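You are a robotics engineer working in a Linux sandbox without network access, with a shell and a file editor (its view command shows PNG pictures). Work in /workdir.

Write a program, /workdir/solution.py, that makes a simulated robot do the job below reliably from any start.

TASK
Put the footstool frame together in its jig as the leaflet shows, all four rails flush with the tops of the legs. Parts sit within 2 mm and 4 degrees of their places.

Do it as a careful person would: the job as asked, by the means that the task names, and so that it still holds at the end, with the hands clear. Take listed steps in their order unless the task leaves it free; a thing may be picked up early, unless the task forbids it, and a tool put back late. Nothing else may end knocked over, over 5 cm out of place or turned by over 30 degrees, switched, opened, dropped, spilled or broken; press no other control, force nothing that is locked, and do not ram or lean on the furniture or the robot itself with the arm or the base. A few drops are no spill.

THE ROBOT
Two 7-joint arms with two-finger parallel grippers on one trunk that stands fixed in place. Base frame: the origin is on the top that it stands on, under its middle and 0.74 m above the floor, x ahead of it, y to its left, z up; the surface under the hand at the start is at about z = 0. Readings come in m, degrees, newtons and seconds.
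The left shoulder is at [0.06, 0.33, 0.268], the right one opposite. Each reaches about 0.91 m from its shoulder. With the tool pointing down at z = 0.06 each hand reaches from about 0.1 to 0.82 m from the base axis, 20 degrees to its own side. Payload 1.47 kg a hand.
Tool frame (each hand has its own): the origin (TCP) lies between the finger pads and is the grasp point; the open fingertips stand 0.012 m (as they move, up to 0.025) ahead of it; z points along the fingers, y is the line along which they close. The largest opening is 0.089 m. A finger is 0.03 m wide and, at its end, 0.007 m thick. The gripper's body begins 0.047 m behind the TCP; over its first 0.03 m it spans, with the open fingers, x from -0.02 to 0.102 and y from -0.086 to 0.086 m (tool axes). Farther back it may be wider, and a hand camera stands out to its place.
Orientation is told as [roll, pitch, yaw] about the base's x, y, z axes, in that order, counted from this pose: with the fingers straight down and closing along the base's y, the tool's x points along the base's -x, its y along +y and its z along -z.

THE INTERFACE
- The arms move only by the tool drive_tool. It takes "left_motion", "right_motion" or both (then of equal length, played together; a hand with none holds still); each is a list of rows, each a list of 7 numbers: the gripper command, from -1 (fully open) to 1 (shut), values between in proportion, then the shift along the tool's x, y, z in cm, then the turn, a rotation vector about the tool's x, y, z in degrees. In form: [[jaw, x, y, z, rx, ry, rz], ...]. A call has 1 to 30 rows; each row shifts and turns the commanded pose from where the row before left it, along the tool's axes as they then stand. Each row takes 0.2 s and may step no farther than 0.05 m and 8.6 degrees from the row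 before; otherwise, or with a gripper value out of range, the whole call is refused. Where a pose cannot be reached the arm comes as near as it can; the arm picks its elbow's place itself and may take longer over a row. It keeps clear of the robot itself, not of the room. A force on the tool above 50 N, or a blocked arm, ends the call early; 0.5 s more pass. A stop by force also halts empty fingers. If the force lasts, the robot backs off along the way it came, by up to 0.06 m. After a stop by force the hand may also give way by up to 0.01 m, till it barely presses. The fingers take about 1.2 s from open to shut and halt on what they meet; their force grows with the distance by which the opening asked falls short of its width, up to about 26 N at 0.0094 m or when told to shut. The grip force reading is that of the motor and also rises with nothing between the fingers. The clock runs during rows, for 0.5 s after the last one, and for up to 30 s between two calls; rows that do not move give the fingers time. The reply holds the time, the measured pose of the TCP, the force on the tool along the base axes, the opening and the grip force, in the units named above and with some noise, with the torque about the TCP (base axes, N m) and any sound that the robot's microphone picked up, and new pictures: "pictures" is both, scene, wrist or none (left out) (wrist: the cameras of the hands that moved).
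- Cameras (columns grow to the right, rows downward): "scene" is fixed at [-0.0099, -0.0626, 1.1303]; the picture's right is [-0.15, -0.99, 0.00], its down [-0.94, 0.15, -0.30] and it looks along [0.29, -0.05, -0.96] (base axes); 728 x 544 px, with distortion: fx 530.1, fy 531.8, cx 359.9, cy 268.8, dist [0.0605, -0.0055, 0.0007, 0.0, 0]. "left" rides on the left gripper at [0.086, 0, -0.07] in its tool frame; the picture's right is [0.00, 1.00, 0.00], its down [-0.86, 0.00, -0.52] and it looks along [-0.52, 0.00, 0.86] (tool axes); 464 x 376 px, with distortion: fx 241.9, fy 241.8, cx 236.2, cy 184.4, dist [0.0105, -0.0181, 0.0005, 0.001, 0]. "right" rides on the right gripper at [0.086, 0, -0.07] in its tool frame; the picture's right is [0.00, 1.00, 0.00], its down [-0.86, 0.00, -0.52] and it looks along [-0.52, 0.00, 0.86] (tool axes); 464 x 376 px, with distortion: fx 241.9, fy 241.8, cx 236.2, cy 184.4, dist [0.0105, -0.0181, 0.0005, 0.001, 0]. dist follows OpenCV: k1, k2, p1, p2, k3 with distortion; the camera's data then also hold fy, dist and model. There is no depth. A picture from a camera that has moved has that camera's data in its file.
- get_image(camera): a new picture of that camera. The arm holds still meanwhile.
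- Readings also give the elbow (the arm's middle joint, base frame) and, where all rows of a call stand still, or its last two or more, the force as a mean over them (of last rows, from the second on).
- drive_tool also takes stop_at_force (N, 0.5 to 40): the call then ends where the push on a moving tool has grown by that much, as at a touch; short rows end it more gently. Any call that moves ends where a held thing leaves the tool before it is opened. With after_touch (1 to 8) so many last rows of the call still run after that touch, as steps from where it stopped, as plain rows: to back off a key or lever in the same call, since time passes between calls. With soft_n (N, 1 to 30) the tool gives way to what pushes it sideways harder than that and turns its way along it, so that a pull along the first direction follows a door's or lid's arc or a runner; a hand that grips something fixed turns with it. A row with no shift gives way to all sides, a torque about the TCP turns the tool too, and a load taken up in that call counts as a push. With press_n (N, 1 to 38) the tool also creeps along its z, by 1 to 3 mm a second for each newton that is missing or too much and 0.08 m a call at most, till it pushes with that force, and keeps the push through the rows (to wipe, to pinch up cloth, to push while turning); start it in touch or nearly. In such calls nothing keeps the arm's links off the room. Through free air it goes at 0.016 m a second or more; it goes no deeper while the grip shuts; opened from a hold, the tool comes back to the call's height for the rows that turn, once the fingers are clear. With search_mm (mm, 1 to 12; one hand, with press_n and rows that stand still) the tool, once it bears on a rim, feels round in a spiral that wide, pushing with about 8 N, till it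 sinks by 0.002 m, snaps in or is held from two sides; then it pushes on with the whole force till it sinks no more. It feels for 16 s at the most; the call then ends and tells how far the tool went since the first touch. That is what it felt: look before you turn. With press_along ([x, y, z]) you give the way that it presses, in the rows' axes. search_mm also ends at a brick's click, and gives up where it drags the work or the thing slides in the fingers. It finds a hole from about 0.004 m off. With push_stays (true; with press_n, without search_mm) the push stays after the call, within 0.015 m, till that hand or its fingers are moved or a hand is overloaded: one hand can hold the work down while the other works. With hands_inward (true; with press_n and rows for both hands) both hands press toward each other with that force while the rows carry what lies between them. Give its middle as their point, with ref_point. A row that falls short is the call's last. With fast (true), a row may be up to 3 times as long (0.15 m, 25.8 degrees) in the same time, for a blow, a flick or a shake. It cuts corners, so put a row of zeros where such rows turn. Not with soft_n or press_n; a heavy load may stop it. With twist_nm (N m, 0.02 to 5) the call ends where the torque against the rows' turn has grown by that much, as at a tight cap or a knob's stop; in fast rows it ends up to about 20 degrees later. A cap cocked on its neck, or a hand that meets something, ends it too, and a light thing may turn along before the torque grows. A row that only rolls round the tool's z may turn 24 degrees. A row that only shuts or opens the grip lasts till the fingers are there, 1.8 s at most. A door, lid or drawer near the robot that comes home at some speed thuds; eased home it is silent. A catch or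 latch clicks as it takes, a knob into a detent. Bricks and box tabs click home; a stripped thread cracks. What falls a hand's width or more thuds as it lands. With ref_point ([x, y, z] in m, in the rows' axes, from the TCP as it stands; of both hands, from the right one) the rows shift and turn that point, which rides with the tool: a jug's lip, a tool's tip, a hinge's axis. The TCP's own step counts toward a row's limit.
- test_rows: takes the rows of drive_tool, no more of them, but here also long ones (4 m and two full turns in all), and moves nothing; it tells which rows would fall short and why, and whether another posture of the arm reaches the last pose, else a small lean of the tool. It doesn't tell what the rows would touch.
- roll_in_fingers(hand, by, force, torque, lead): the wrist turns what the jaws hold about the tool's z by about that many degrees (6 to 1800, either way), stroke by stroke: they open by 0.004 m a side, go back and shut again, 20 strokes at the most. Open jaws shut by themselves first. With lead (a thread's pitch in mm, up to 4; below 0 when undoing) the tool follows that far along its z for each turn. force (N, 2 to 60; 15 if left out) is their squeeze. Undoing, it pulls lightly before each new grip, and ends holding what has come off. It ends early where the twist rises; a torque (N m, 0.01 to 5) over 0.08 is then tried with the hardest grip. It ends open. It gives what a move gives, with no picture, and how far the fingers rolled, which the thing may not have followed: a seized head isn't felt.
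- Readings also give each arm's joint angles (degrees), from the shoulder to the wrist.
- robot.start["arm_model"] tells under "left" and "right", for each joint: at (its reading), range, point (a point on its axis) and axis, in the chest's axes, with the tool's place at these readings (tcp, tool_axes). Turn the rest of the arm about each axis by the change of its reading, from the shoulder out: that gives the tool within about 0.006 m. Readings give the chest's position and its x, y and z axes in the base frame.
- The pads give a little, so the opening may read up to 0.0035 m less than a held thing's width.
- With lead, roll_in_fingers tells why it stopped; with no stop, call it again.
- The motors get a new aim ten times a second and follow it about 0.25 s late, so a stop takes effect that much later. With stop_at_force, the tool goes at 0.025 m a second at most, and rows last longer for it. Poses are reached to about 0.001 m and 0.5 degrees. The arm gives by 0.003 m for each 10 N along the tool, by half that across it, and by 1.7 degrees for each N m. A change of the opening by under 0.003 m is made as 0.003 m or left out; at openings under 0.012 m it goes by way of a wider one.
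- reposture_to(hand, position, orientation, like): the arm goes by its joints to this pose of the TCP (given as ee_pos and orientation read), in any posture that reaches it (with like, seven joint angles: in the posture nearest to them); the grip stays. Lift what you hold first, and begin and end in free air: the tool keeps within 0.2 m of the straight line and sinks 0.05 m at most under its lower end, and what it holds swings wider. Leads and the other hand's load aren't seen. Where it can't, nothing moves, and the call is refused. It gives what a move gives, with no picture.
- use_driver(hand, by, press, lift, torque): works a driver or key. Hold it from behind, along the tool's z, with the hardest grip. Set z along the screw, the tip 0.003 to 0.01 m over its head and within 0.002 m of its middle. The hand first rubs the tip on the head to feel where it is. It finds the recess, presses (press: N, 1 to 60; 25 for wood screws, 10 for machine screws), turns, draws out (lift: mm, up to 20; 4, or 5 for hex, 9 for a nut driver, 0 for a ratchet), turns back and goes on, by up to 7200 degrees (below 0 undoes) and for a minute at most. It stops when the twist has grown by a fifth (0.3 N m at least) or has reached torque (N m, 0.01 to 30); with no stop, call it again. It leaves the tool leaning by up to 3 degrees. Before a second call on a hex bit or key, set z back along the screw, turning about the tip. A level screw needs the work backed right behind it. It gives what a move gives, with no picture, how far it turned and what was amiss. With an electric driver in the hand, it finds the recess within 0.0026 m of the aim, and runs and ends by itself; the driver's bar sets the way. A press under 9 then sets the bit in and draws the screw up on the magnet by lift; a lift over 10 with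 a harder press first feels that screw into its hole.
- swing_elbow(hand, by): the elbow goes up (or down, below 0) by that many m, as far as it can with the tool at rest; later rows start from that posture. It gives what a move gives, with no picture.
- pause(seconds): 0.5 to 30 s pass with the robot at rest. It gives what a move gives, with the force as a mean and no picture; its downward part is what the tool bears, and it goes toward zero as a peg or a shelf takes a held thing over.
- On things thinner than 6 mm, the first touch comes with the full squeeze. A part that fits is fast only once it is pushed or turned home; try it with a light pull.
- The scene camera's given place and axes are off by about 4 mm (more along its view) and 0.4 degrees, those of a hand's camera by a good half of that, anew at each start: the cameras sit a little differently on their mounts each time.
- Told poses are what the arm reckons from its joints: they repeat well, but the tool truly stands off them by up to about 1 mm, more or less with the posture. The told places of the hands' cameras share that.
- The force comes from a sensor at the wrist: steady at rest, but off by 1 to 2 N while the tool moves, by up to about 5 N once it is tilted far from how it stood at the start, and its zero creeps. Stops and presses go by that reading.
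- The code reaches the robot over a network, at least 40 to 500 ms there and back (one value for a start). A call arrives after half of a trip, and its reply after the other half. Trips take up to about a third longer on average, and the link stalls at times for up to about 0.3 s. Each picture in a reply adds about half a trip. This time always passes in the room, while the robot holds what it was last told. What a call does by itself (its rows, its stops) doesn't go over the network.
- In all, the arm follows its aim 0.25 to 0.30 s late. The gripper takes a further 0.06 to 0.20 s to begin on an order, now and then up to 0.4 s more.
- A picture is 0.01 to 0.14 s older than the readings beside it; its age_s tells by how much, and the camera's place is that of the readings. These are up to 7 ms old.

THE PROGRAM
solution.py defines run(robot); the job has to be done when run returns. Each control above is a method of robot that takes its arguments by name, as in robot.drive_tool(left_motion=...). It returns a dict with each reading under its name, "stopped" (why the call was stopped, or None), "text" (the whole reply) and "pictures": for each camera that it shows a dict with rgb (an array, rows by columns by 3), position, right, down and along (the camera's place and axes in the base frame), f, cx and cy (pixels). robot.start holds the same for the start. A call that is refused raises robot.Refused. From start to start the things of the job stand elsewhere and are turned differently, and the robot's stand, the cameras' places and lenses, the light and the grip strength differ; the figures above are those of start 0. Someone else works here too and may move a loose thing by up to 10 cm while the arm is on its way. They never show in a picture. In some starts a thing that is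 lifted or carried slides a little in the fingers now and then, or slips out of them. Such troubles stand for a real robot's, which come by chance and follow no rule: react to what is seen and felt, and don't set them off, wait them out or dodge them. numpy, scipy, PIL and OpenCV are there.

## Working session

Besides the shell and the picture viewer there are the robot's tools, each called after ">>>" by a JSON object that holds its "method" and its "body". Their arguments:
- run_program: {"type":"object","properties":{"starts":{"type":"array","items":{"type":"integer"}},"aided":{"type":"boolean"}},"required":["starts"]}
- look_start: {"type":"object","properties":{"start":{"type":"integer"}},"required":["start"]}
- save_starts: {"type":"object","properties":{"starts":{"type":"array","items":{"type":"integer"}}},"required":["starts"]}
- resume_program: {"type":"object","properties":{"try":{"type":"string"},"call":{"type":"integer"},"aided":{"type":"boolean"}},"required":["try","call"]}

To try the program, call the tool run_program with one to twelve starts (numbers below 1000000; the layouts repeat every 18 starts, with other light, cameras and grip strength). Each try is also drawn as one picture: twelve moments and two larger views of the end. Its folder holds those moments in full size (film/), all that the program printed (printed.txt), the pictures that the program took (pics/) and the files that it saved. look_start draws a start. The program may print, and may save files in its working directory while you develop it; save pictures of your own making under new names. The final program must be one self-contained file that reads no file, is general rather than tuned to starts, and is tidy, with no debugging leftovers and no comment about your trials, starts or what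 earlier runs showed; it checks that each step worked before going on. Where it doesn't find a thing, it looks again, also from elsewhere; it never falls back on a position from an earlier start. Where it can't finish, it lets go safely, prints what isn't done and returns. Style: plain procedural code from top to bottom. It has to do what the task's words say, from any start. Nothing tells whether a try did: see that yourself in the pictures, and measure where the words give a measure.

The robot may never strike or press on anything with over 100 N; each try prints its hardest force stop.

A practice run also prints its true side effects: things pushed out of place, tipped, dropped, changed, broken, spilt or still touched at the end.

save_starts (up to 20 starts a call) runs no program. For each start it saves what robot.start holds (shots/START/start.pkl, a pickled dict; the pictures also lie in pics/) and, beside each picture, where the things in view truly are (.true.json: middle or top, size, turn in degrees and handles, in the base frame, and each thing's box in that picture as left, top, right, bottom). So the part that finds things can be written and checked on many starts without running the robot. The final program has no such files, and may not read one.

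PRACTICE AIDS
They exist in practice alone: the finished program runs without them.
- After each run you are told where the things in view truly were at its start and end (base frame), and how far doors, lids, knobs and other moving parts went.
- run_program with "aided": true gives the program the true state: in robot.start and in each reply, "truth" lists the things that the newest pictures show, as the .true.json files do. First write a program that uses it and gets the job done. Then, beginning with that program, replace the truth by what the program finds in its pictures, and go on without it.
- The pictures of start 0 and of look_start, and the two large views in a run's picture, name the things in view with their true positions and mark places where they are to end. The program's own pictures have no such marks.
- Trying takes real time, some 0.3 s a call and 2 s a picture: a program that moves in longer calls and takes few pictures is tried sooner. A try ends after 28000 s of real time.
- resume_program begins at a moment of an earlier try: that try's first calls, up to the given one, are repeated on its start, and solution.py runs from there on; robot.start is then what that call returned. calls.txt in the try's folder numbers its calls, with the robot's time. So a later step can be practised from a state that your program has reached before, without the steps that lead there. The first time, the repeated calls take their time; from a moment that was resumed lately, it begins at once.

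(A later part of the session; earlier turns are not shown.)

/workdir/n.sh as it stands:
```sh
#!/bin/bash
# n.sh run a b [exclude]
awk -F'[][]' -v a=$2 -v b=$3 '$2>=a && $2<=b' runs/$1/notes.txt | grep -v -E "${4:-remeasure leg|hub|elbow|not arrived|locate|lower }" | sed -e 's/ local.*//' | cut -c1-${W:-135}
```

```bash
cd /workdir; cat src/5_task.py
```

```text
# ---------------------------------------------------------------- looking

SURVEY = [(-40, 0.30, 0.42, 0, 15), (0, 0.36, 0.42, 0, 15), (35, 0.36, 0.42, 0, 15), (72, 0.30, 0.42, 0, 15),
          (50, 0.34, 0.40, 110, 5), (-20, 0.36, 0.40, -80, 5)]
SECOND_SURVEY = [(-70, 0.30, 0.36, 0, 10), (-30, 0.42, 0.36, 0, 20), (15, 0.46, 0.38, 0, 20), (50, 0.46, 0.36, 0, 10),
                 (60, 0.32, 0.34, 60, 0), (10, 0.26, 0.34, -60, 0)]


def look(job, hand):
    job["reading"] = job["robot"].pause(seconds=0.5)
    reply = job["robot"].get_image(camera=hand)
    view = make_view(job, hand, reply["pictures"][hand], opening_of(job, hand))
    view["reading"] = tool_of(job, hand)
    keep(view, job, reply)  # dev
    return view


def commanded(view, tool):
    """The pose to ask for so that the tool comes to a pose found in this view."""
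    return view["reading"] @ inv(view["tool"]) @ tool


def park(job, hand):
    """Take an empty hand out of the way, and bring its arm back to the usual posture."""
    goal = pose_by_base(job, hand, *PARK)
    if not close(job["aim"][hand], goal, 0.01, 3) and not travel(job, hand, goal):
        return False
    if np.abs(np.degrees(joints_of(job, hand)) - job["parked"][hand + "_joint angles"]).max() > 12:
        note('reposture', hand, np.degrees(joints_of(job, hand)))  # dev
        reposture(job, hand, goal)
    return True


def tour(job, stations):
    """Views from both hands at the given stations."""
    views = []
    for hand in HANDS:
        park(job, other_hand(hand))
        set_jaw(job, hand, OPEN)
        for station in stations:
            if follow_route(job, hand, pose_by_base(job, hand, *station)):
                views.append(look(job, hand))
        park(job, hand)
    return views


def remeasure(job, views, part, fewest=40):
    """Fit a seated part anew, given enough edge points in sight; returns the share of them found."""
    kind, pose, others = part["kind"], part["pose"], bodies_of(job, part)
    if kind == "long":
        pose = best_shift(views, [(kind, pose)], others, np.outer(steps(0.003, 0.00025), pose[:3, 0])) @ pose
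    spreads = (0.0007, 0.0007, 0.0003 * len(views) ** 0.5, 0.15, 0.15, 1 if kind == "leg" else 0.4)
    pose, share, count = refine(views, kind, pose, spreads, others, (2, 1.5))
    note('remeasure', kind, show(inv(job["jig"]) @ pose), round(share, 2), count)  # dev
    if share > 0.45 and count > fewest:
        part["pose"] = pose
    return share * (count > fewest)


def astray(job, part):
    """How far a rail in the frame is out lengthwise, as a shift."""
    seat = fitted_seat(job, part["kind"], min(seats(job, part["kind"]), key=lambda seat: apart(seat, part["pose"])[0]))
    return seat[:3, 0] * (inv(seat) @ part["pose"])[0, 3]


def is_flush(job, part):
    """Whether a leg stands on the floor of its pocket, or a rail no higher than the legs."""
    level = np.mean([leg["pose"][2, 3] for leg in parts_in(job, "seated", "leg")]) + LEG_HEIGHT / 2
    proud = outline(part)[:, 2].max() - (job["jig"][2, 3] + FRAME_TOP if part["kind"] == "leg" else level)
    note('proud', part["kind"], round(proud * 1000, 1))  # dev
    return proud < 0.002


def is_home(job, part):
    """Whether a part sits in a seat and flush, with nothing missing beneath it. Until a short rail holds it, a long
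    rail has to be true enough lengthwise to take one."""
    kind = part["kind"]
    if any(open_seats(job, other) for other in kinds_before(kind)):
        return False
    note('home?', kind, round(min(apart(seat, part["pose"])[0] for seat in seats(job, kind)) * 1000, 1), np.round(astray(job, part) * 1000, 2))  # dev
    if kind == "long" and not parts_in(job, "seated", "short") and np.linalg.norm(astray(job, part)) > 0.0009:
        return False
    return is_flush(job, part) and any(apart(seat, part["pose"])[0] < 0.003 for seat in seats(job, kind))


def take_stock(job, views):
    """Work out from the views what sits in the jig and where the other parts are."""
    job["parts"] = parts_in(job, "seated")
    job["parts"] = [part for part in job["parts"] if remeasure(job, views, part) > 0.6]
    for kind in COUNT:
        for seat in open_seats(job, kind):
            part = {"kind": kind, "pose": seat, "state": "seated"}
            if remeasure(job, views, part) > 0.65:
                job["parts"].append(part)
    find_parts(job, views)
    for part in parts_in(job, "loose"):
        upright = part["pose"][2, 2] > 0.99
        if upright and any(apart(seat, part["pose"])[0] < 0.003 for seat in open_seats(job, part["kind"])):
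            part["state"] = "seated"
    for kind in COUNT:
        for part in parts_in(job, "seated", kind):
            part["state"] = "seated" if is_home(job, part) else "loose"


def survey(job):
    """Find everything afresh, looking from more places if something is missing."""
    views = []
    for stations in (SURVEY, SECOND_SURVEY):
        views += tour(job, stations)
        if job["jig"] is None:
            find_jig(job, views)
        if job["jig"] is None:
            continue
        if job["leaflet"] is None:
            job["leaflet"] = find_leaflet(views)
        take_stock(job, views)
        if len(job["parts"]) == sum(COUNT.values()):
            return


def recheck(job, view, part):
    """Fit a loose part anew in a close view; it counts as lost if it is no longer there."""
    pose, share, count = refine([view], part["kind"], part["pose"], (0.003, 0.003, 0.0005, 0.15, 0.15, 2),
                                bodies_of(job, part), (5, 3, 2, 1.5))
    note('recheck', part["kind"], show(inv(part["pose"]) @ pose), round(share, 2), count)  # dev
    if count > 30 and share > 0.45:
        part["pose"] = pose
        return True
    if count > 60 and share < 0.25:
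        part["state"] = "lost"
    return False


# ---------------------------------------------------------------- taking and letting go

def holds(job, hand):
    return abs(opening_of(job, hand) + 0.001 - job["load"][hand]["width"]) < 0.004


def measure_grip(view, part, spreads, reaches, start):
    """A held part's pose in the tool frame, and the share of its edges found there."""
    tool = view["tool"]
    pose, share, count = refine([view], part["kind"], tool @ start, spreads, reaches=reaches, frame=tool)
    return inv(tool) @ pose, share * (count > 15)


def best_grip(view, part, grips):
    """Of some poses of a held part in the tool frame, the one that matches the view best."""
    blurred = dict(view, edges=cv2.GaussianBlur(view["edges"], (0, 0), 1.5))
    return grips[match_scores([blurred], part["kind"], view["tool"] @ grips).argmax()]


def follow_grip(view, part):
    """Keep track of a held part that may have slid or turned in the fingers; returns whether it was seen."""
    kind, before, fits = part["kind"], part["grip"], []
    slides = np.array([shift(x, 0, z) for x in steps(0.024, 0.0015)
                       for z in np.arange(-0.004, 0.046 if kind == "leg" else 0.03, 0.0015)])
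    pitches = {*steps(10, 2), *steps(24, 4)}
    for start in [before] + [best_grip(view, part, slides @ turn(Y, pitch) @ before) for pitch in pitches]:
        grip, share = measure_grip(view, part, (0.003, 0.0003, 0.003, 0.1, 2, 0.15), (5, 3, 2, 1.5), start)
        pose, change = view["tool"] @ grip, np.dot(apart(inv(grip), inv(before)), (2, 0.004))
        merit = share + 0.025 * evidence(view, kind, pose) - 2 * foreign(view, kind, pose)
        fits.append((merit - change + 0.1 * (start is before), share, grip))
    _, share, grip = max(fits, key=lambda fit: fit[0])
    note('grip', show(grip @ inv(before)), round(share, 2), 'local', show(fits[0][2] @ inv(before)), round(fits[0][1], 2))  # dev
    if close(inv(grip), inv(before), 0.0012, 0.8):
        grip, share = measure_grip(view, part, (0.0005, 0.0003, 0.0002, 0.1, 0.15, 0.15), (2, 1.5), before)
    if share > 0.45:
        part["grip"], part["pose"] = grip, view["tool"] @ grip
    return share > 0.45


def back_away(job, hand):
    drive(job, hand, [job["aim"][hand] @ shift(z=-0.01)], step=0.005)
    drive(job, hand, [job["aim"][hand] @ shift(z=0.01 - BACK_OFF)], step=0.02)


def let_go(job, hand, opening):
    """Open the fingers and draw them off the part."""
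    part, job["load"][hand] = job["load"][hand], None
    set_jaw(job, hand, part["width"] + 0.006)
    if opening > part["width"] + 0.009:
        set_jaw(job, hand, opening)
    back_away(job, hand)


def close_on(job, hand, part, grasp, loose):
    """Grip a part that lies between the fingers and see how it sits; returns whether it is held. A part that lay
    loose on something uneven, or hung in the air, may have turned to suit the fingers."""
    set_jaw(job, hand, 0)
    part["grip"], part["width"] = inv(grasp), gripped_width(part["kind"], grasp)
    job["load"][hand] = part
    view = look(job, hand)
    start = inv(view["tool"]) @ part["pose"]
    start[1, 3] = part["grip"][1, 3]
    start = best_grip(view, part, np.array([shift(y=aside) @ start for aside in steps(0.002, 0.00025)]))
    spreads = (0.002, 0.001, 0.001, 0.3, 0.7, 0.5) if loose else (0.002, 0.001, 0.0005, 0.2, 0.2, 0.5)
    part["grip"] = measure_grip(view, part, spreads, (5, 3, 2, 1.5), start)[0]
    note('gripped', opening_of(job, hand), job["reading"][hand + "_grip_force"], show(part["grip"]), force_of(job, hand))  # dev
    return holds(job, hand)


def take(job, move):
    """Pick up a part; returns whether it is in the hand."""
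    hand, part, grasp = move["hand"], move["part"], move["grasp"]
    set_jaw(job, hand, move["opening"])
    goal = part["pose"] @ grasp
    if not travel(job, hand, goal @ shift(z=-BACK_OFF)) or not in_reach(job, hand, [goal]):
        return False
    view = look(job, hand)
    near = [other for other in parts_in(job, "loose")
            if other is not part and apart(other["pose"], part["pose"])[0] < 0.2]
    for other in near:
        recheck(job, view, other)
    if not recheck(job, view, part) or any(other["state"] == "lost" for other in near):
        part["state"] = "lost"
        return False
    goal, underside = commanded(view, part["pose"] @ grasp), outline(part)[:, 2]
    drive(job, hand, [goal @ shift(z=-BACK_OFF)])
    if drive(job, hand, [goal], step=0.005, stop_at_force=6) and recheck(job, look(job, hand), part):
        if close_on(job, hand, part, grasp, np.abs(part["pose"][2, :3]).max() < 0.9997 or underside.min() > 0.003):
            part["state"] = "held"
            return lift(job, hand, 0.015 + min(0.03, underside.min()))
        job["load"][hand] = None
        set_jaw(job, hand, move["opening"])
    part["state"] = "lost"
    back_away(job, hand)
    return False


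def lift(job, hand, by):
    """Raise the held part. One that is a little tilted has its low end raised first, so that it does not bind."""
    part = job["load"][hand]
    pose = job["aim"][hand] @ part["grip"]
    if 1.5 < apart(pose, squared(pose))[1] < 15:
        sunk = moved(pose - squared(pose), SHAPES[part["kind"]]["points"])[:, 2].max()
        drive(job, hand, [raised(squared(pose), sunk) @ inv(part["grip"])], step=0.002, degrees=1, stop_at_force=8)
    return drive(job, hand, [raised(job["aim"][hand], by)], step=0.005) and holds(job, hand)


def bring(job, hand, pose, height):
    """Carry the held part to a height over a pose, and set that right if it slid on the way. Returns the view from
    there, or None if the part is gone or can no longer be brought to the pose."""
    part = job["load"][hand]
    for _ in range(4):
        grasp = inv(part["grip"])
        if np.isinf(effort(with_hands_parked(job), hand, [pose @ grasp], part["width"] + 0.012, [part], height)[0]) \
                or not travel(job, hand, raised(pose, height) @ grasp) or not holds(job, hand):
            return None
        view = look(job, hand)
        if not follow_grip(view, part):
            return None
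        if close(grasp, inv(part["grip"]), 0.005, 3):
            return view
    return None


def lower(job, hand, level, step, force):
    """Go straight down to a height of the TCP, or until the push has grown by a force; returns what is left to go."""
    aim = job["aim"][hand]
    if aim[2, 3] > level:
        drive(job, hand, [raised(aim, level - aim[2, 3])], step=step, stop_at_force=force)
    note('lower', round((aim[2, 3] - level) * 1000, 1), '->', round((tool_of(job, hand)[2, 3] - level) * 1000, 1), force_of(job, hand), job["reading"][hand + "_wrist_torque"])  # dev
    return tool_of(job, hand)[2, 3] - level


def lower_to_rest(job, hand, level, force):
    """Go down until the load rests on something; returns how far above the expected height that is."""
    if lower(job, hand, level + 0.003, 0.002, force) > 0.002:
        return lower(job, hand, level - 0.003, 0.0007, 3) - 0.003
    return lower(job, hand, level - 0.004, 0.0007, 4) - 0.004


def stand_down(job, hand, spot, opening):
    """Put the held part on a spot of the table; returns whether it rests there."""
    part = job["load"][hand]
    view = bring(job, hand, spot, CLEARANCE)
    if view is None:
        return False
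    goal = commanded(view, spot @ inv(part["grip"]))
    if not drive(job, hand, [raised(goal, 0.015)], step=0.005, degrees=2, stop_at_force=6) or not holds(job, hand):
        return False
    lower_to_rest(job, hand, goal[2, 3], 5)
    part["pose"], part["state"] = spot, "loose"
    let_go(job, hand, opening)
    return recheck(job, look(job, hand), part)


def pass_over(job, giver, pose, grasp):
    """Pass the held part, brought to a pose in the air, to the other hand; returns whether that one has it now."""
    part, taker = job["load"][giver], other_hand(giver)
    if bring(job, giver, pose, 0.0) is None:
        return False
    offered = dict(part, state="loose")
    job["parts"].append(offered)
    set_jaw(job, taker, gripped_width(part["kind"], grasp) + 0.025)
    ready = travel(job, taker, part["pose"] @ grasp @ shift(z=-BACK_OFF))
    job["parts"].pop()
    if not ready:
        return False
    for back in (0.04, 0.0, 0.0):
        view = look(job, taker)
        pose, share, _ = refine([view], part["kind"], part["pose"], (0.002, 0.002, 0.002, 1, 1, 1), (), (6, 4, 2, 1.5))
        note('meet', show(inv(part["pose"]) @ pose), share)  # dev
        part["pose"] = pose
        if share < 0.4 or not holds(job, giver) \
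                or not drive(job, taker, [commanded(view, pose @ grasp @ shift(z=-back))], step=0.005, stop_at_force=5):
            back_away(job, taker)
            return False
    if not close_on(job, taker, part, grasp, True):
        let_go(job, taker, OPEN)
        part.update(offered, state="held")
        return False
    job["load"][giver] = offered
    let_go(job, giver, offered["width"] + 0.02)
    return park(job, giver) and holds(job, taker)


def shove(job, move):
    """Shove a part along the table with the shut fingers. It then counts as lost until it is seen again."""
    hand, part, slide = move["hand"], move["part"], move["slide"]
    start = part["pose"] @ move["grasp"]
    set_jaw(job, hand, SHUT)
    if not travel(job, hand, start @ shift(z=-BACK_OFF)) or not in_reach(job, hand, [start, slide @ start]):
        return
    view = look(job, hand)
    recheck(job, view, part)
    if part["state"] == "lost":
        return
    start = commanded(view, part["pose"] @ move["grasp"])
    if drive(job, hand, [start @ shift(z=-BACK_OFF), start], step=0.005, stop_at_force=5):
        drive(job, hand, [slide @ start], step=0.005, stop_at_force=6)
        part["pose"] = job["aim"][hand] @ inv(move["grasp"])
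        drive(job, hand, [shift(*-0.004 * slide[:3, 3] / np.linalg.norm(slide[:3, 3])) @ job["aim"][hand]])
    part["state"] = "lost"
    back_away(job, hand)


def empty_hand(job, hand):
    """Put what a hand still holds on a free spot of the table, or else gently down where it is."""
    part = job["load"][hand]
    if holds(job, hand):
        drive(job, hand, [raised(job["aim"][hand], 0.04)], step=0.005, stop_at_force=10)
        park(job, other_hand(hand))
        follow_grip(look(job, hand), part)
        for spot in itertools.islice(any_spots(with_hands_parked(job), hand, part, inv(part["grip"])), 8):
            if not holds(job, hand):
                break
            stand_down(job, hand, spot, part["width"] + 0.02)
            if job["load"][hand] is None:
                return
    if holds(job, hand):
        lower(job, hand, 0.0, 0.005, 4)
        let_go(job, hand, part["width"] + 0.01)
    else:
        note('DROPPED', hand, part["kind"], show(tool_of(job, hand)))  # dev
        job["load"][hand] = None
        drive(job, hand, [raised(job["aim"][hand], 0.06)], step=0.02)
    part["state"] = "lost"


# ---------------------------------------------------------------- seating

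RIM = {"leg": JIG_TOP - POCKET_FLOOR, "long": RAIL_HEIGHT, "short": RAIL_HEIGHT}
NOTCH_RIM, NOTCH_LEAD = RAIL_HEIGHT / 2, 0.006


def fitted_seat(job, kind, seat, notches=0.25):
    """A seat moved to suit the parts that are in the jig; a short rail goes by the legs' slots and, with the given
    weight, by the long rails' notches."""
    if kind == "leg":
        return seat
    slots = [(part["pose"] @ shift(z=(LEG_HEIGHT - RAIL_HEIGHT) / 2))[:3, 3] for part in parts_in(job, "seated", "leg")]
    crossings = [notch for part in parts_in(job, "seated", "long")
                 for notch in moved(part["pose"], np.outer([-1, 1], NOTCH_AT["long"] * X))]
    joints = []
    for end in moved(seat, np.outer([-1, 1], NOTCH_AT[kind] * X)):
        slot, notch = (min(points, key=lambda point: np.linalg.norm(point - end), default=end)
                       for points in (slots, crossings))
        joints.append(slot + (kind == "short") * notches * np.clip(notch - slot, -0.001, 0.001))
    way = joints[1] - joints[0]
    return shift(*np.mean(joints, axis=0)[:2], seat[2, 3]) @ turn(Z, np.degrees(np.arctan2(way[1], way[0])))


def sight_frame(job, view, part):
    """Place a view against the jig and measure in it the seated parts close below; returns whether that worked."""
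    if not locate(job, view, part):
        return False
    for other in parts_in(job, "seated"):
        if other is not part and np.linalg.norm((other["pose"] - view["camera"])[:2, 3]) < 0.13:
            remeasure(job, [view], other)
    return True


def line_up(job, hand, seat, near, far, aside=0j):
    """Bring the held part over its seat, with its joint on the camera's side and its other joint at these heights;
    returns whether it is there. The seat is only measured while the part is clear of it, as the legs lean at a touch,
    and a part that is in the slots is never moved far aside."""
    part = job["load"][hand]
    kind, tilt = part["kind"], np.degrees((far - near) / (2 * NOTCH_AT["short"])) * np.sign(part["grip"][0, 0])
    for _ in range(4):
        view = look(job, hand)
        if not holds(job, hand) or not follow_grip(view, part):
            return False
        if near > RIM[kind]:
            if not sight_frame(job, view, part):
                return False
            part["correction"] = commanded(view, np.eye(4))
        target = fitted_seat(job, kind, seat, 0.25 if near > RIM[kind] else 0.75)
        over = target @ shift(aside.real, aside.imag, (near + far) / 2) @ turn(Y, tilt)
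        goal = part["correction"] @ over @ inv(part["grip"])
        note('line up', show(inv(part["correction"] @ target) @ view["reading"] @ part["grip"]), 'target', show(inv(job["jig"]) @ target))  # dev
        if near <= RIM[kind] and np.linalg.norm((goal - view["reading"])[:2, 3]) > 0.004:
            return False
        if near <= RIM[kind] or close(goal, view["reading"], 0.008, 3):
            drive(job, hand, [raised(goal, 0.003), goal], step=0.0015, degrees=0.5, stop_at_force=5)
            note('   there', show(inv(goal @ part["grip"]) @ tool_of(job, hand) @ part["grip"]))  # dev
            return holds(job, hand)
        drive(job, hand, [raised(goal, 0.004)], step=0.004, degrees=2, stop_at_force=5)
    return False


def bearing(job, hand):
    """The upward force on the tool, and the torque that would turn a part between the pads."""
    return np.array([force_of(job, hand)[2], job["reading"][hand + "_wrist_torque"] @ tool_of(job, hand)[:3, 1]])


def pass_rim(job, hand, seat, near, far, free):
    """Ease the held part down past the heights of a rim, looking again and aiming a little differently each time
    that it is held up; returns whether it got past."""
    depth = 0.009 if near == RIM[job["load"][hand]["kind"]] else 0.0062
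    for attempt in range(18):
        aside = 0.00035 * np.sqrt(attempt) * np.exp(2.4j * attempt)
        if not line_up(job, hand, seat, near + 0.0028, far + 0.0028, aside):
            return False
        hover = tool_of(job, hand)[2, 3]
        lower(job, hand, hover - depth, 0.0008, 5 + 0.2 * attempt)
        note('TAP', job["load"][hand]["kind"], near, attempt, round((tool_of(job, hand)[2, 3] - hover + depth) * 1000, 1), np.round(bearing(job, hand) - free, 2))  # dev
        if not job["reading"]["stopped"] and (np.abs(bearing(job, hand) - free) < (1.4 + 0.08 * attempt, 0.2)).all():
            return holds(job, hand)
        drive(job, hand, [raised(job["aim"][hand], hover - job["aim"][hand][2, 3])], step=0.003)
    return False


def seen_seated(job, hand, part):
    """Look at a part that was just put in; returns whether it could be measured there."""
    view = look(job, hand)
    return sight_frame(job, view, part) and remeasure(job, [view], part, 15) > 0.55


def true_up(job, hand, part):
    """Slide a long rail along its slots until, with the fingers loosened, it lies with its notches true in the legs."""
    for _ in range(6):
        set_jaw(job, hand, part["width"] + 0.006)
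        if not seen_seated(job, hand, part) or np.linalg.norm(astray(job, part)) < 0.00035:
            return
        note('true up', np.round(astray(job, part) * 1000, 2))  # dev
        set_jaw(job, hand, 0)
        nudge(job, hand, shift(*-0.8 * astray(job, part)))


def press_home(job, hand, part, seat):
    """Press a rail down beside both of its joints with the shut fingers."""
    grasp, reach = inv(part["grip"]), NOTCH_AT[part["kind"]] - 0.042
    over = squared(part["correction"] @ seat @ grasp)
    set_jaw(job, hand, SHUT)
    for along in (-reach, reach):
        over[:3, 3] = (part["correction"] @ seat @ shift(along, 0, RAIL_HEIGHT / 2 + fingertip(SHUT)))[:3, 3]
        if drive(job, hand, [raised(over, 0.04)], step=0.01, stop_at_force=5):
            lower(job, hand, over[2, 3] - 0.005, 0.002, 12)
            drive(job, hand, [raised(over, 0.04)], step=0.01)
    drive(job, hand, [part["correction"] @ seat @ grasp @ shift(z=-BACK_OFF)], step=0.02)
    set_jaw(job, hand, OPEN)


def seat_load(job, hand):
    """Put the held part into a seat and let go; returns whether it is in. A short rail's notches are led into the
    long rails' one after the other. A rail that is past the rims is not pulled out again, which could lift the frame;
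    if it sticks, it is pressed home."""
    part = job["load"][hand]
    kind = part["kind"]
    seat, cost = best_seat(with_hands_parked(job), hand, part, inv(part["grip"]))
    if np.isinf(cost) or bring(job, hand, seat, RIM[kind] + CLEARANCE) is None:
        return False
    free, rims = bearing(job, hand), [(RIM[kind], RIM[kind])]
    if kind == "short":
        rims += [(NOTCH_RIM, NOTCH_RIM + NOTCH_LEAD), (NOTCH_RIM - NOTCH_LEAD, NOTCH_RIM)]
    if not all(pass_rim(job, hand, seat, near, far, free) for near, far in rims):
        return False
    line_up(job, hand, seat, 0.005, 0.005)
    stuck = lower_to_rest(job, hand, (part["correction"] @ seat @ inv(part["grip"]))[2, 3], 7) > 0.006
    if stuck and kind == "leg":
        return False
    part["pose"], part["state"] = fitted_seat(job, kind, seat, 0.75), "seated"
    if kind == "long" and not stuck:
        true_up(job, hand, part)
    let_go(job, hand, part["width"] + 0.02)
    set_jaw(job, hand, OPEN)
    seen = seen_seated(job, hand, part)
    if kind != "leg" and not (seen and is_flush(job, part)):
        note('PRESS')  # dev
        press_home(job, hand, part, seat)
        seen = seen_seated(job, hand, part)
    return seen and is_home(job, part)


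# ---------------------------------------------------------------- the job

def carry_out(job, move):
    """Make a move; returns whether its part is now known to be where the move was to bring it."""
    hand = move["hand"]
    note('MOVE', hand, move["part"]["kind"], show(move["part"]["pose"]), show(move["grasp"]), round(move["cost"], 1), move["opening"], list(move)[5:])  # dev
    if not park(job, other_hand(hand)):
        return False
    if "slide" in move:
        shove(job, move)
        return False
    if not take(job, move):
        return False
    if "spot" in move:
        return stand_down(job, hand, move["spot"], move["opening"])
    if "meeting" in move:
        if not pass_over(job, hand, *move["meeting"]):
            return False
        hand = other_hand(hand)
    return seat_load(job, hand)


def assemble(job):
    """Seat the parts in the leaflet's order. After a setback, after taking a part off the jig, and at the end,
    everything is looked at afresh."""
    surveyed = True
    for _ in range(60):
        if _time.time() - _T0 > _CAP: return note('CAP')  # dev
        kind = next((kind for kind in COUNT if open_seats(job, kind)), None)
        move = next(possible_moves(job, kind), None) if kind else None
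        if move is None and surveyed:
            return
        if move is not None:
            part, surveyed = move["part"], False
            before = dict(part)
            if not carry_out(job, move):
                note('FAILED')  # dev
                job["failed"][move["hand"]].append(before["pose"] @ move["grasp"])
                if part["pose"] is before["pose"] and part["state"] != "lost" and not job["reading"]["stopped"]:
                    continue
            elif not on_jig(job, before):
                continue
            for hand in HANDS:
                if job["load"][hand] is not None:
                    empty_hand(job, hand)
        survey(job)
        surveyed = True


def run(robot):
    job = {"robot": robot, "reading": robot.start, "arms": {hand: arm_model(robot.start, hand) for hand in HANDS},
           "jig": None, "leaflet": None, "parts": [], "load": dict.fromkeys(HANDS), "jaw": dict.fromkeys(HANDS, -1.0),
           "camera_error": dict.fromkeys(HANDS, np.eye(4)), "failed": {hand: [] for hand in HANDS}}
    job["aim"] = {hand: tool_of(job, hand) for hand in HANDS}
    job["parked"] = {hand + "_joint angles": np.degrees(postures(arm, [pose_by_base(job, hand, *PARK)])[0][0])
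                     for hand, arm in job["arms"].items()}
    _JOB['job'] = job  # dev
    for hand in HANDS:
        drive(job, hand, [raised(job["aim"][hand], PARK[2] - job["aim"][hand][2, 3])])
    for hand in HANDS:
        reposture(job, hand, pose_by_base(job, hand, *PARK))
    survey(job)
    if job["jig"] is None:
        print("Not done: the jig was not found.")
        return
    assemble(job)
    for hand in HANDS:
        park(job, hand)
    missing = [f"{len(open_seats(job, kind))} {NAMES[kind]}" for kind in COUNT if open_seats(job, kind)]
    print("Not done, still to be seated: " + ", ".join(missing) if missing else "The frame is together in its jig.")
```

```bash
cd /workdir; ./n.sh 027_start324 880 1240 "hub|elbow|not arrived|lower " | head -120; grep -n "MOVE" runs/027_start324/notes.txt | cut -c1-150
```

```text
[880] locate (-0.3 0.3 -0.0 | 0.01 0.27 -0.01) 0.63 509
[880] remeasure leg (74.6 -105.1 86.9 | 0.08 -0.01 -0.00) 0.7 80
[880] remeasure long (74.4 -0.7 144.0 | 0.12 0.04 90.26) 0.43 81
[880] remeasure short (-1.0 -105.1 144.1 | -0.03 0.01 -0.19) 0.66 74
[880] home? short 1.0 [-0.49  0.   -0.  ]
[880] proud short 0.3
[928] reposture left [  3.2 -39.8 -18.5 116.7 -12.2 101.3  16.3]
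[970] remeasure leg (76.5 104.6 88.7 | 0.04 0.25 -0.78) 0.75 704
[970] remeasure leg (-73.5 -105.1 87.0 | 0.02 0.19 -0.10) 0.69 513
[970] remeasure leg (-73.9 104.8 86.9 | -0.17 0.03 -89.99) 0.6 607
[970] remeasure long (-72.5 4.7 143.9 | 0.19 0.06 90.00) 0.67 1002
[970] remeasure leg (76.4 -104.9 88.5 | 0.01 0.30 -0.17) 0.81 599
[970] remeasure short (-0.9 -105.3 144.2 | -0.04 -0.01 -0.51) 0.24 560
[970] remeasure long (77.6 0.0 145.7 | 0.21 0.01 89.95) 0.86 893
[970] remeasure short (0.5 106.4 144.7 | 0.04 -0.01 179.73) 0.37 750
[970] remeasure leg (-73.8 104.8 87.7 | -0.02 0.17 -0.34) 0.53 924
[970] remeasure short (0.3 -105.3 144.4 | -0.01 -0.02 -0.33) 0.25 573
[970] remeasure short (0.6 106.4 144.9 | -0.02 0.01 -0.17) 0.37 897
[970] found short (333.6 55.4 157.4 | -0.55 4.96 -0.10) 0.76
[970] found short (333.3 -154.5 156.3 | -1.61 5.23 -0.16) 0.68
[970] home? leg 2.3 [ 1.49 -0.    0.  ]
[970] proud leg 1.9
[970] home? leg 1.5 [ 1.48 -0.    0.  ]
[970] proud leg -0.0
[970] home? leg 2.1 [ 1.42 -0.    0.  ]
[970] proud leg 1.6
[1029] reposture left [ -4.4 -38.3 -14.6 116.7  -9.2 100.5  12.3]
[1071] reposture right [-14.2 -37.5  -9.1 117.2  -5.7  99.6   8. ]
[1072] remeasure leg (76.9 104.7 88.5 | 0.03 0.66 -0.50) 0.61 2257
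[1072] remeasure leg (-73.5 -104.9 87.4 | -0.03 0.51 -0.28) 0.49 1996
[1072] remeasure leg (76.2 -104.9 88.6 | -0.05 0.61 -0.11) 0.56 2020
[1072] remeasure leg (76.3 -104.9 88.6 | -0.07 0.43 -0.06) 0.55 2013
[1072] remeasure leg (-73.6 -104.9 87.3 | -0.03 0.36 -0.28) 0.48 1990
[1072] remeasure leg (-73.4 104.5 87.5 | -0.09 0.36 -0.27) 0.51 2502
[1072] remeasure long (77.8 -0.2 145.4 | 0.16 0.06 89.81) 0.65 2271
[1072] remeasure long (-72.3 4.6 144.5 | 0.29 0.07 90.02) 0.52 2830
[1072] remeasure short (0.6 -104.5 145.2 | -0.00 -0.05 -0.10) 0.3 1872
[1072] remeasure short (0.5 105.9 145.3 | -0.00 -0.03 0.28) 0.33 1887
[1072] found short (333.7 55.1 157.1 | 0.84 -4.99 179.81) 0.69
[1072] found long (407.7 -50.0 145.6 | 1.39 0.12 89.68) 0.64
[1072] found long (257.6 -43.7 145.5 | 2.69 -0.01 89.77) 0.59
[1072] found short (333.3 -154.4 156.3 | -1.14 5.14 -0.09) 0.63
[1072] home? leg 2.4 [ 1.88 -0.    0.  ]
[1072] proud leg 1.7
[1072] MOVE left short (333.7 55.1 157.1 | 0.84 -4.99 179.81) (0.0 0.0 12.9 | 180.00 0.00 180.00) 2.3 0.032 ['spot']
[1110] recheck long (-0.9 -1.0 -0.0 | 0.01 0.00 -0.03) 0.72 77
[1110] recheck long (-1.1 -0.9 -0.0 | 0.02 0.00 0.01) 0.8 118
[1110] recheck short (-1.2 1.1 0.0 | -0.01 0.01 -0.12) 0.87 90
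[1117] recheck short (0.4 0.1 -0.2 | 0.00 -0.01 0.04) 0.82 66
[1120] gripped 0.012 23.3 (-1.3 1.1 13.2 | 179.94 0.22 -179.97) [0.1 1.  0.7]
[1133] grip (0.0 -0.0 -0.3 | -0.00 0.24 -0.04) 0.96
[1146] recheck short (0.1 0.0 -0.0 | -0.00 -0.00 0.36) 0.96 92
[1192] reposture left [  2.6 -39.7 -18.2 116.6 -11.9 101.2  16.1]
[1236] remeasure leg (76.3 104.7 88.0 | -0.02 0.79 -0.20) 0.74 1158
[1236] remeasure leg (76.0 -105.2 88.5 | -0.05 0.20 -0.05) 0.57 1132
[1236] remeasure leg (-73.9 -105.1 87.3 | -0.03 0.24 -0.25) 0.5 1076
[1236] remeasure leg (-73.6 104.7 87.8 | 0.01 0.33 -0.39) 0.66 1397
[1236] remeasure long (77.1 -0.3 145.4 | 0.10 0.05 89.85) 0.72 1271
[1236] remeasure long (-72.7 5.2 145.0 | 0.24 -0.04 89.93) 0.67 1280
[1236] remeasure short (0.3 -104.8 144.7 | 0.00 -0.03 -0.12) 0.3 829
[1236] remeasure short (-0.2 104.4 143.0 | 0.01 0.01 -0.18) 0.16 720
[1236] found short (430.9 352.1 18.7 | 0.00 -0.02 0.30) 0.84
[1236] found short (332.4 -154.6 156.7 | -0.62 5.23 -0.24) 0.64
[1236] home? leg 1.7 [ 1.28 -0.    0.  ]
[1236] proud leg 1.3
[1236] home? leg 1.7 [ 1.45 -0.    0.  ]
[1236] proud leg 1.0
28:[99] MOVE right leg (321.8 192.9 75.7 | -0.01 -0.01 24.65) (0.0 0.0 50.0 | 180.00 0.00 -0.00) 3.6 0.06 []
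57:[190] MOVE left leg (153.0 175.7 75.5 | 0.04 -0.02 23.96) (0.0 0.0 53.1 | -180.00 15.00 -90.00) 4.2 0.06 []
85:[266] MOVE left leg (363.4 372.0 76.1 | -0.03 -0.01 33.98) (0.0 0.0 50.0 | 180.00 0.00 -0.00) 4.9 0.06 []
111:[331] MOVE left leg (238.1 368.1 75.8 | -0.01 0.03 49.83) (0.0 0.0 53.1 | 180.00 15.00 -0.00) 8.1 0.06 []
138:[394] MOVE right long (287.0 -263.3 18.4 | -0.03 -0.05 -2.37) (40.0 -0.0 12.9 | 180.00 0.00 -0.00) 6.4 0.023 []
179:[475] MOVE right long (359.7 -544.9 17.9 | -0.02 -0.01 -0.75) (40.0 -0.0 12.9 | 180.00 0.00 -0.00) 9.7 0.032 []
218:[551] MOVE right short (393.6 -315.9 18.5 | -0.00 0.00 171.34) (-28.0 0.0 12.9 | 180.00 0.00 180.00) 5.7 0.032 []
344:[748] MOVE right short (245.7 -406.6 17.3 | -0.01 0.02 12.29) (28.0 -0.0 15.9 | 180.00 15.00 -0.00) 10.3 0.032 []
479:[1072] MOVE left short (333.7 55.1 157.1 | 0.84 -4.99 179.81) (0.0 0.0 12.9 | 180.00 0.00 180.00) 2.3 0.032 ['spot']
541:[1348] MOVE right short (332.5 -154.6 156.7 | 0.59 -5.10 179.88) (0.0 0.0 12.9 | 180.00 0.00 180.00) 2.1 0.032 ['spot']
602:[1616] MOVE right long (405.0 -51.0 145.2 | -0.08 0.03 89.89) (0.0 0.0 12.9 | 180.00 0.00 -0.00) 2.4 0.032 ['spot']
666:[1891] MOVE left long (254.6 -44.7 144.8 | 0.06 -0.00 89.92) (0.0 0.0 12.9 | 180.00 0.00 180.00) 2.2 0.032 ['spot']
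705:[2058] MOVE right long (481.3 -298.3 18.9 | -0.02 -0.03 -0.20) (40.0 -0.0 12.9 | 180.00 0.00 -0.00) 4.6 0.032 []
754:[2174] MOVE left long (382.6 501.3 19.2 | 0.00 -0.02 0.06) (40.0 -0.0 12.9 | 180.00 0.00 -0.00) 9.9 0.032 []
799:[2266] MOVE right short (430.1 -398.6 17.8 | -0.00 -0.00 -0.21) (28.0 -0.0 12.9 | 180.00 0.00 -0.00) 5.8 0.032 []
848:[2349] MOVE left short (431.1 351.1 18.7 | -0.00 -0.01 0.61) (28.0 -0.0 12.9 | 180.00 0.00 -0.00) 9.2 0.032 []
```

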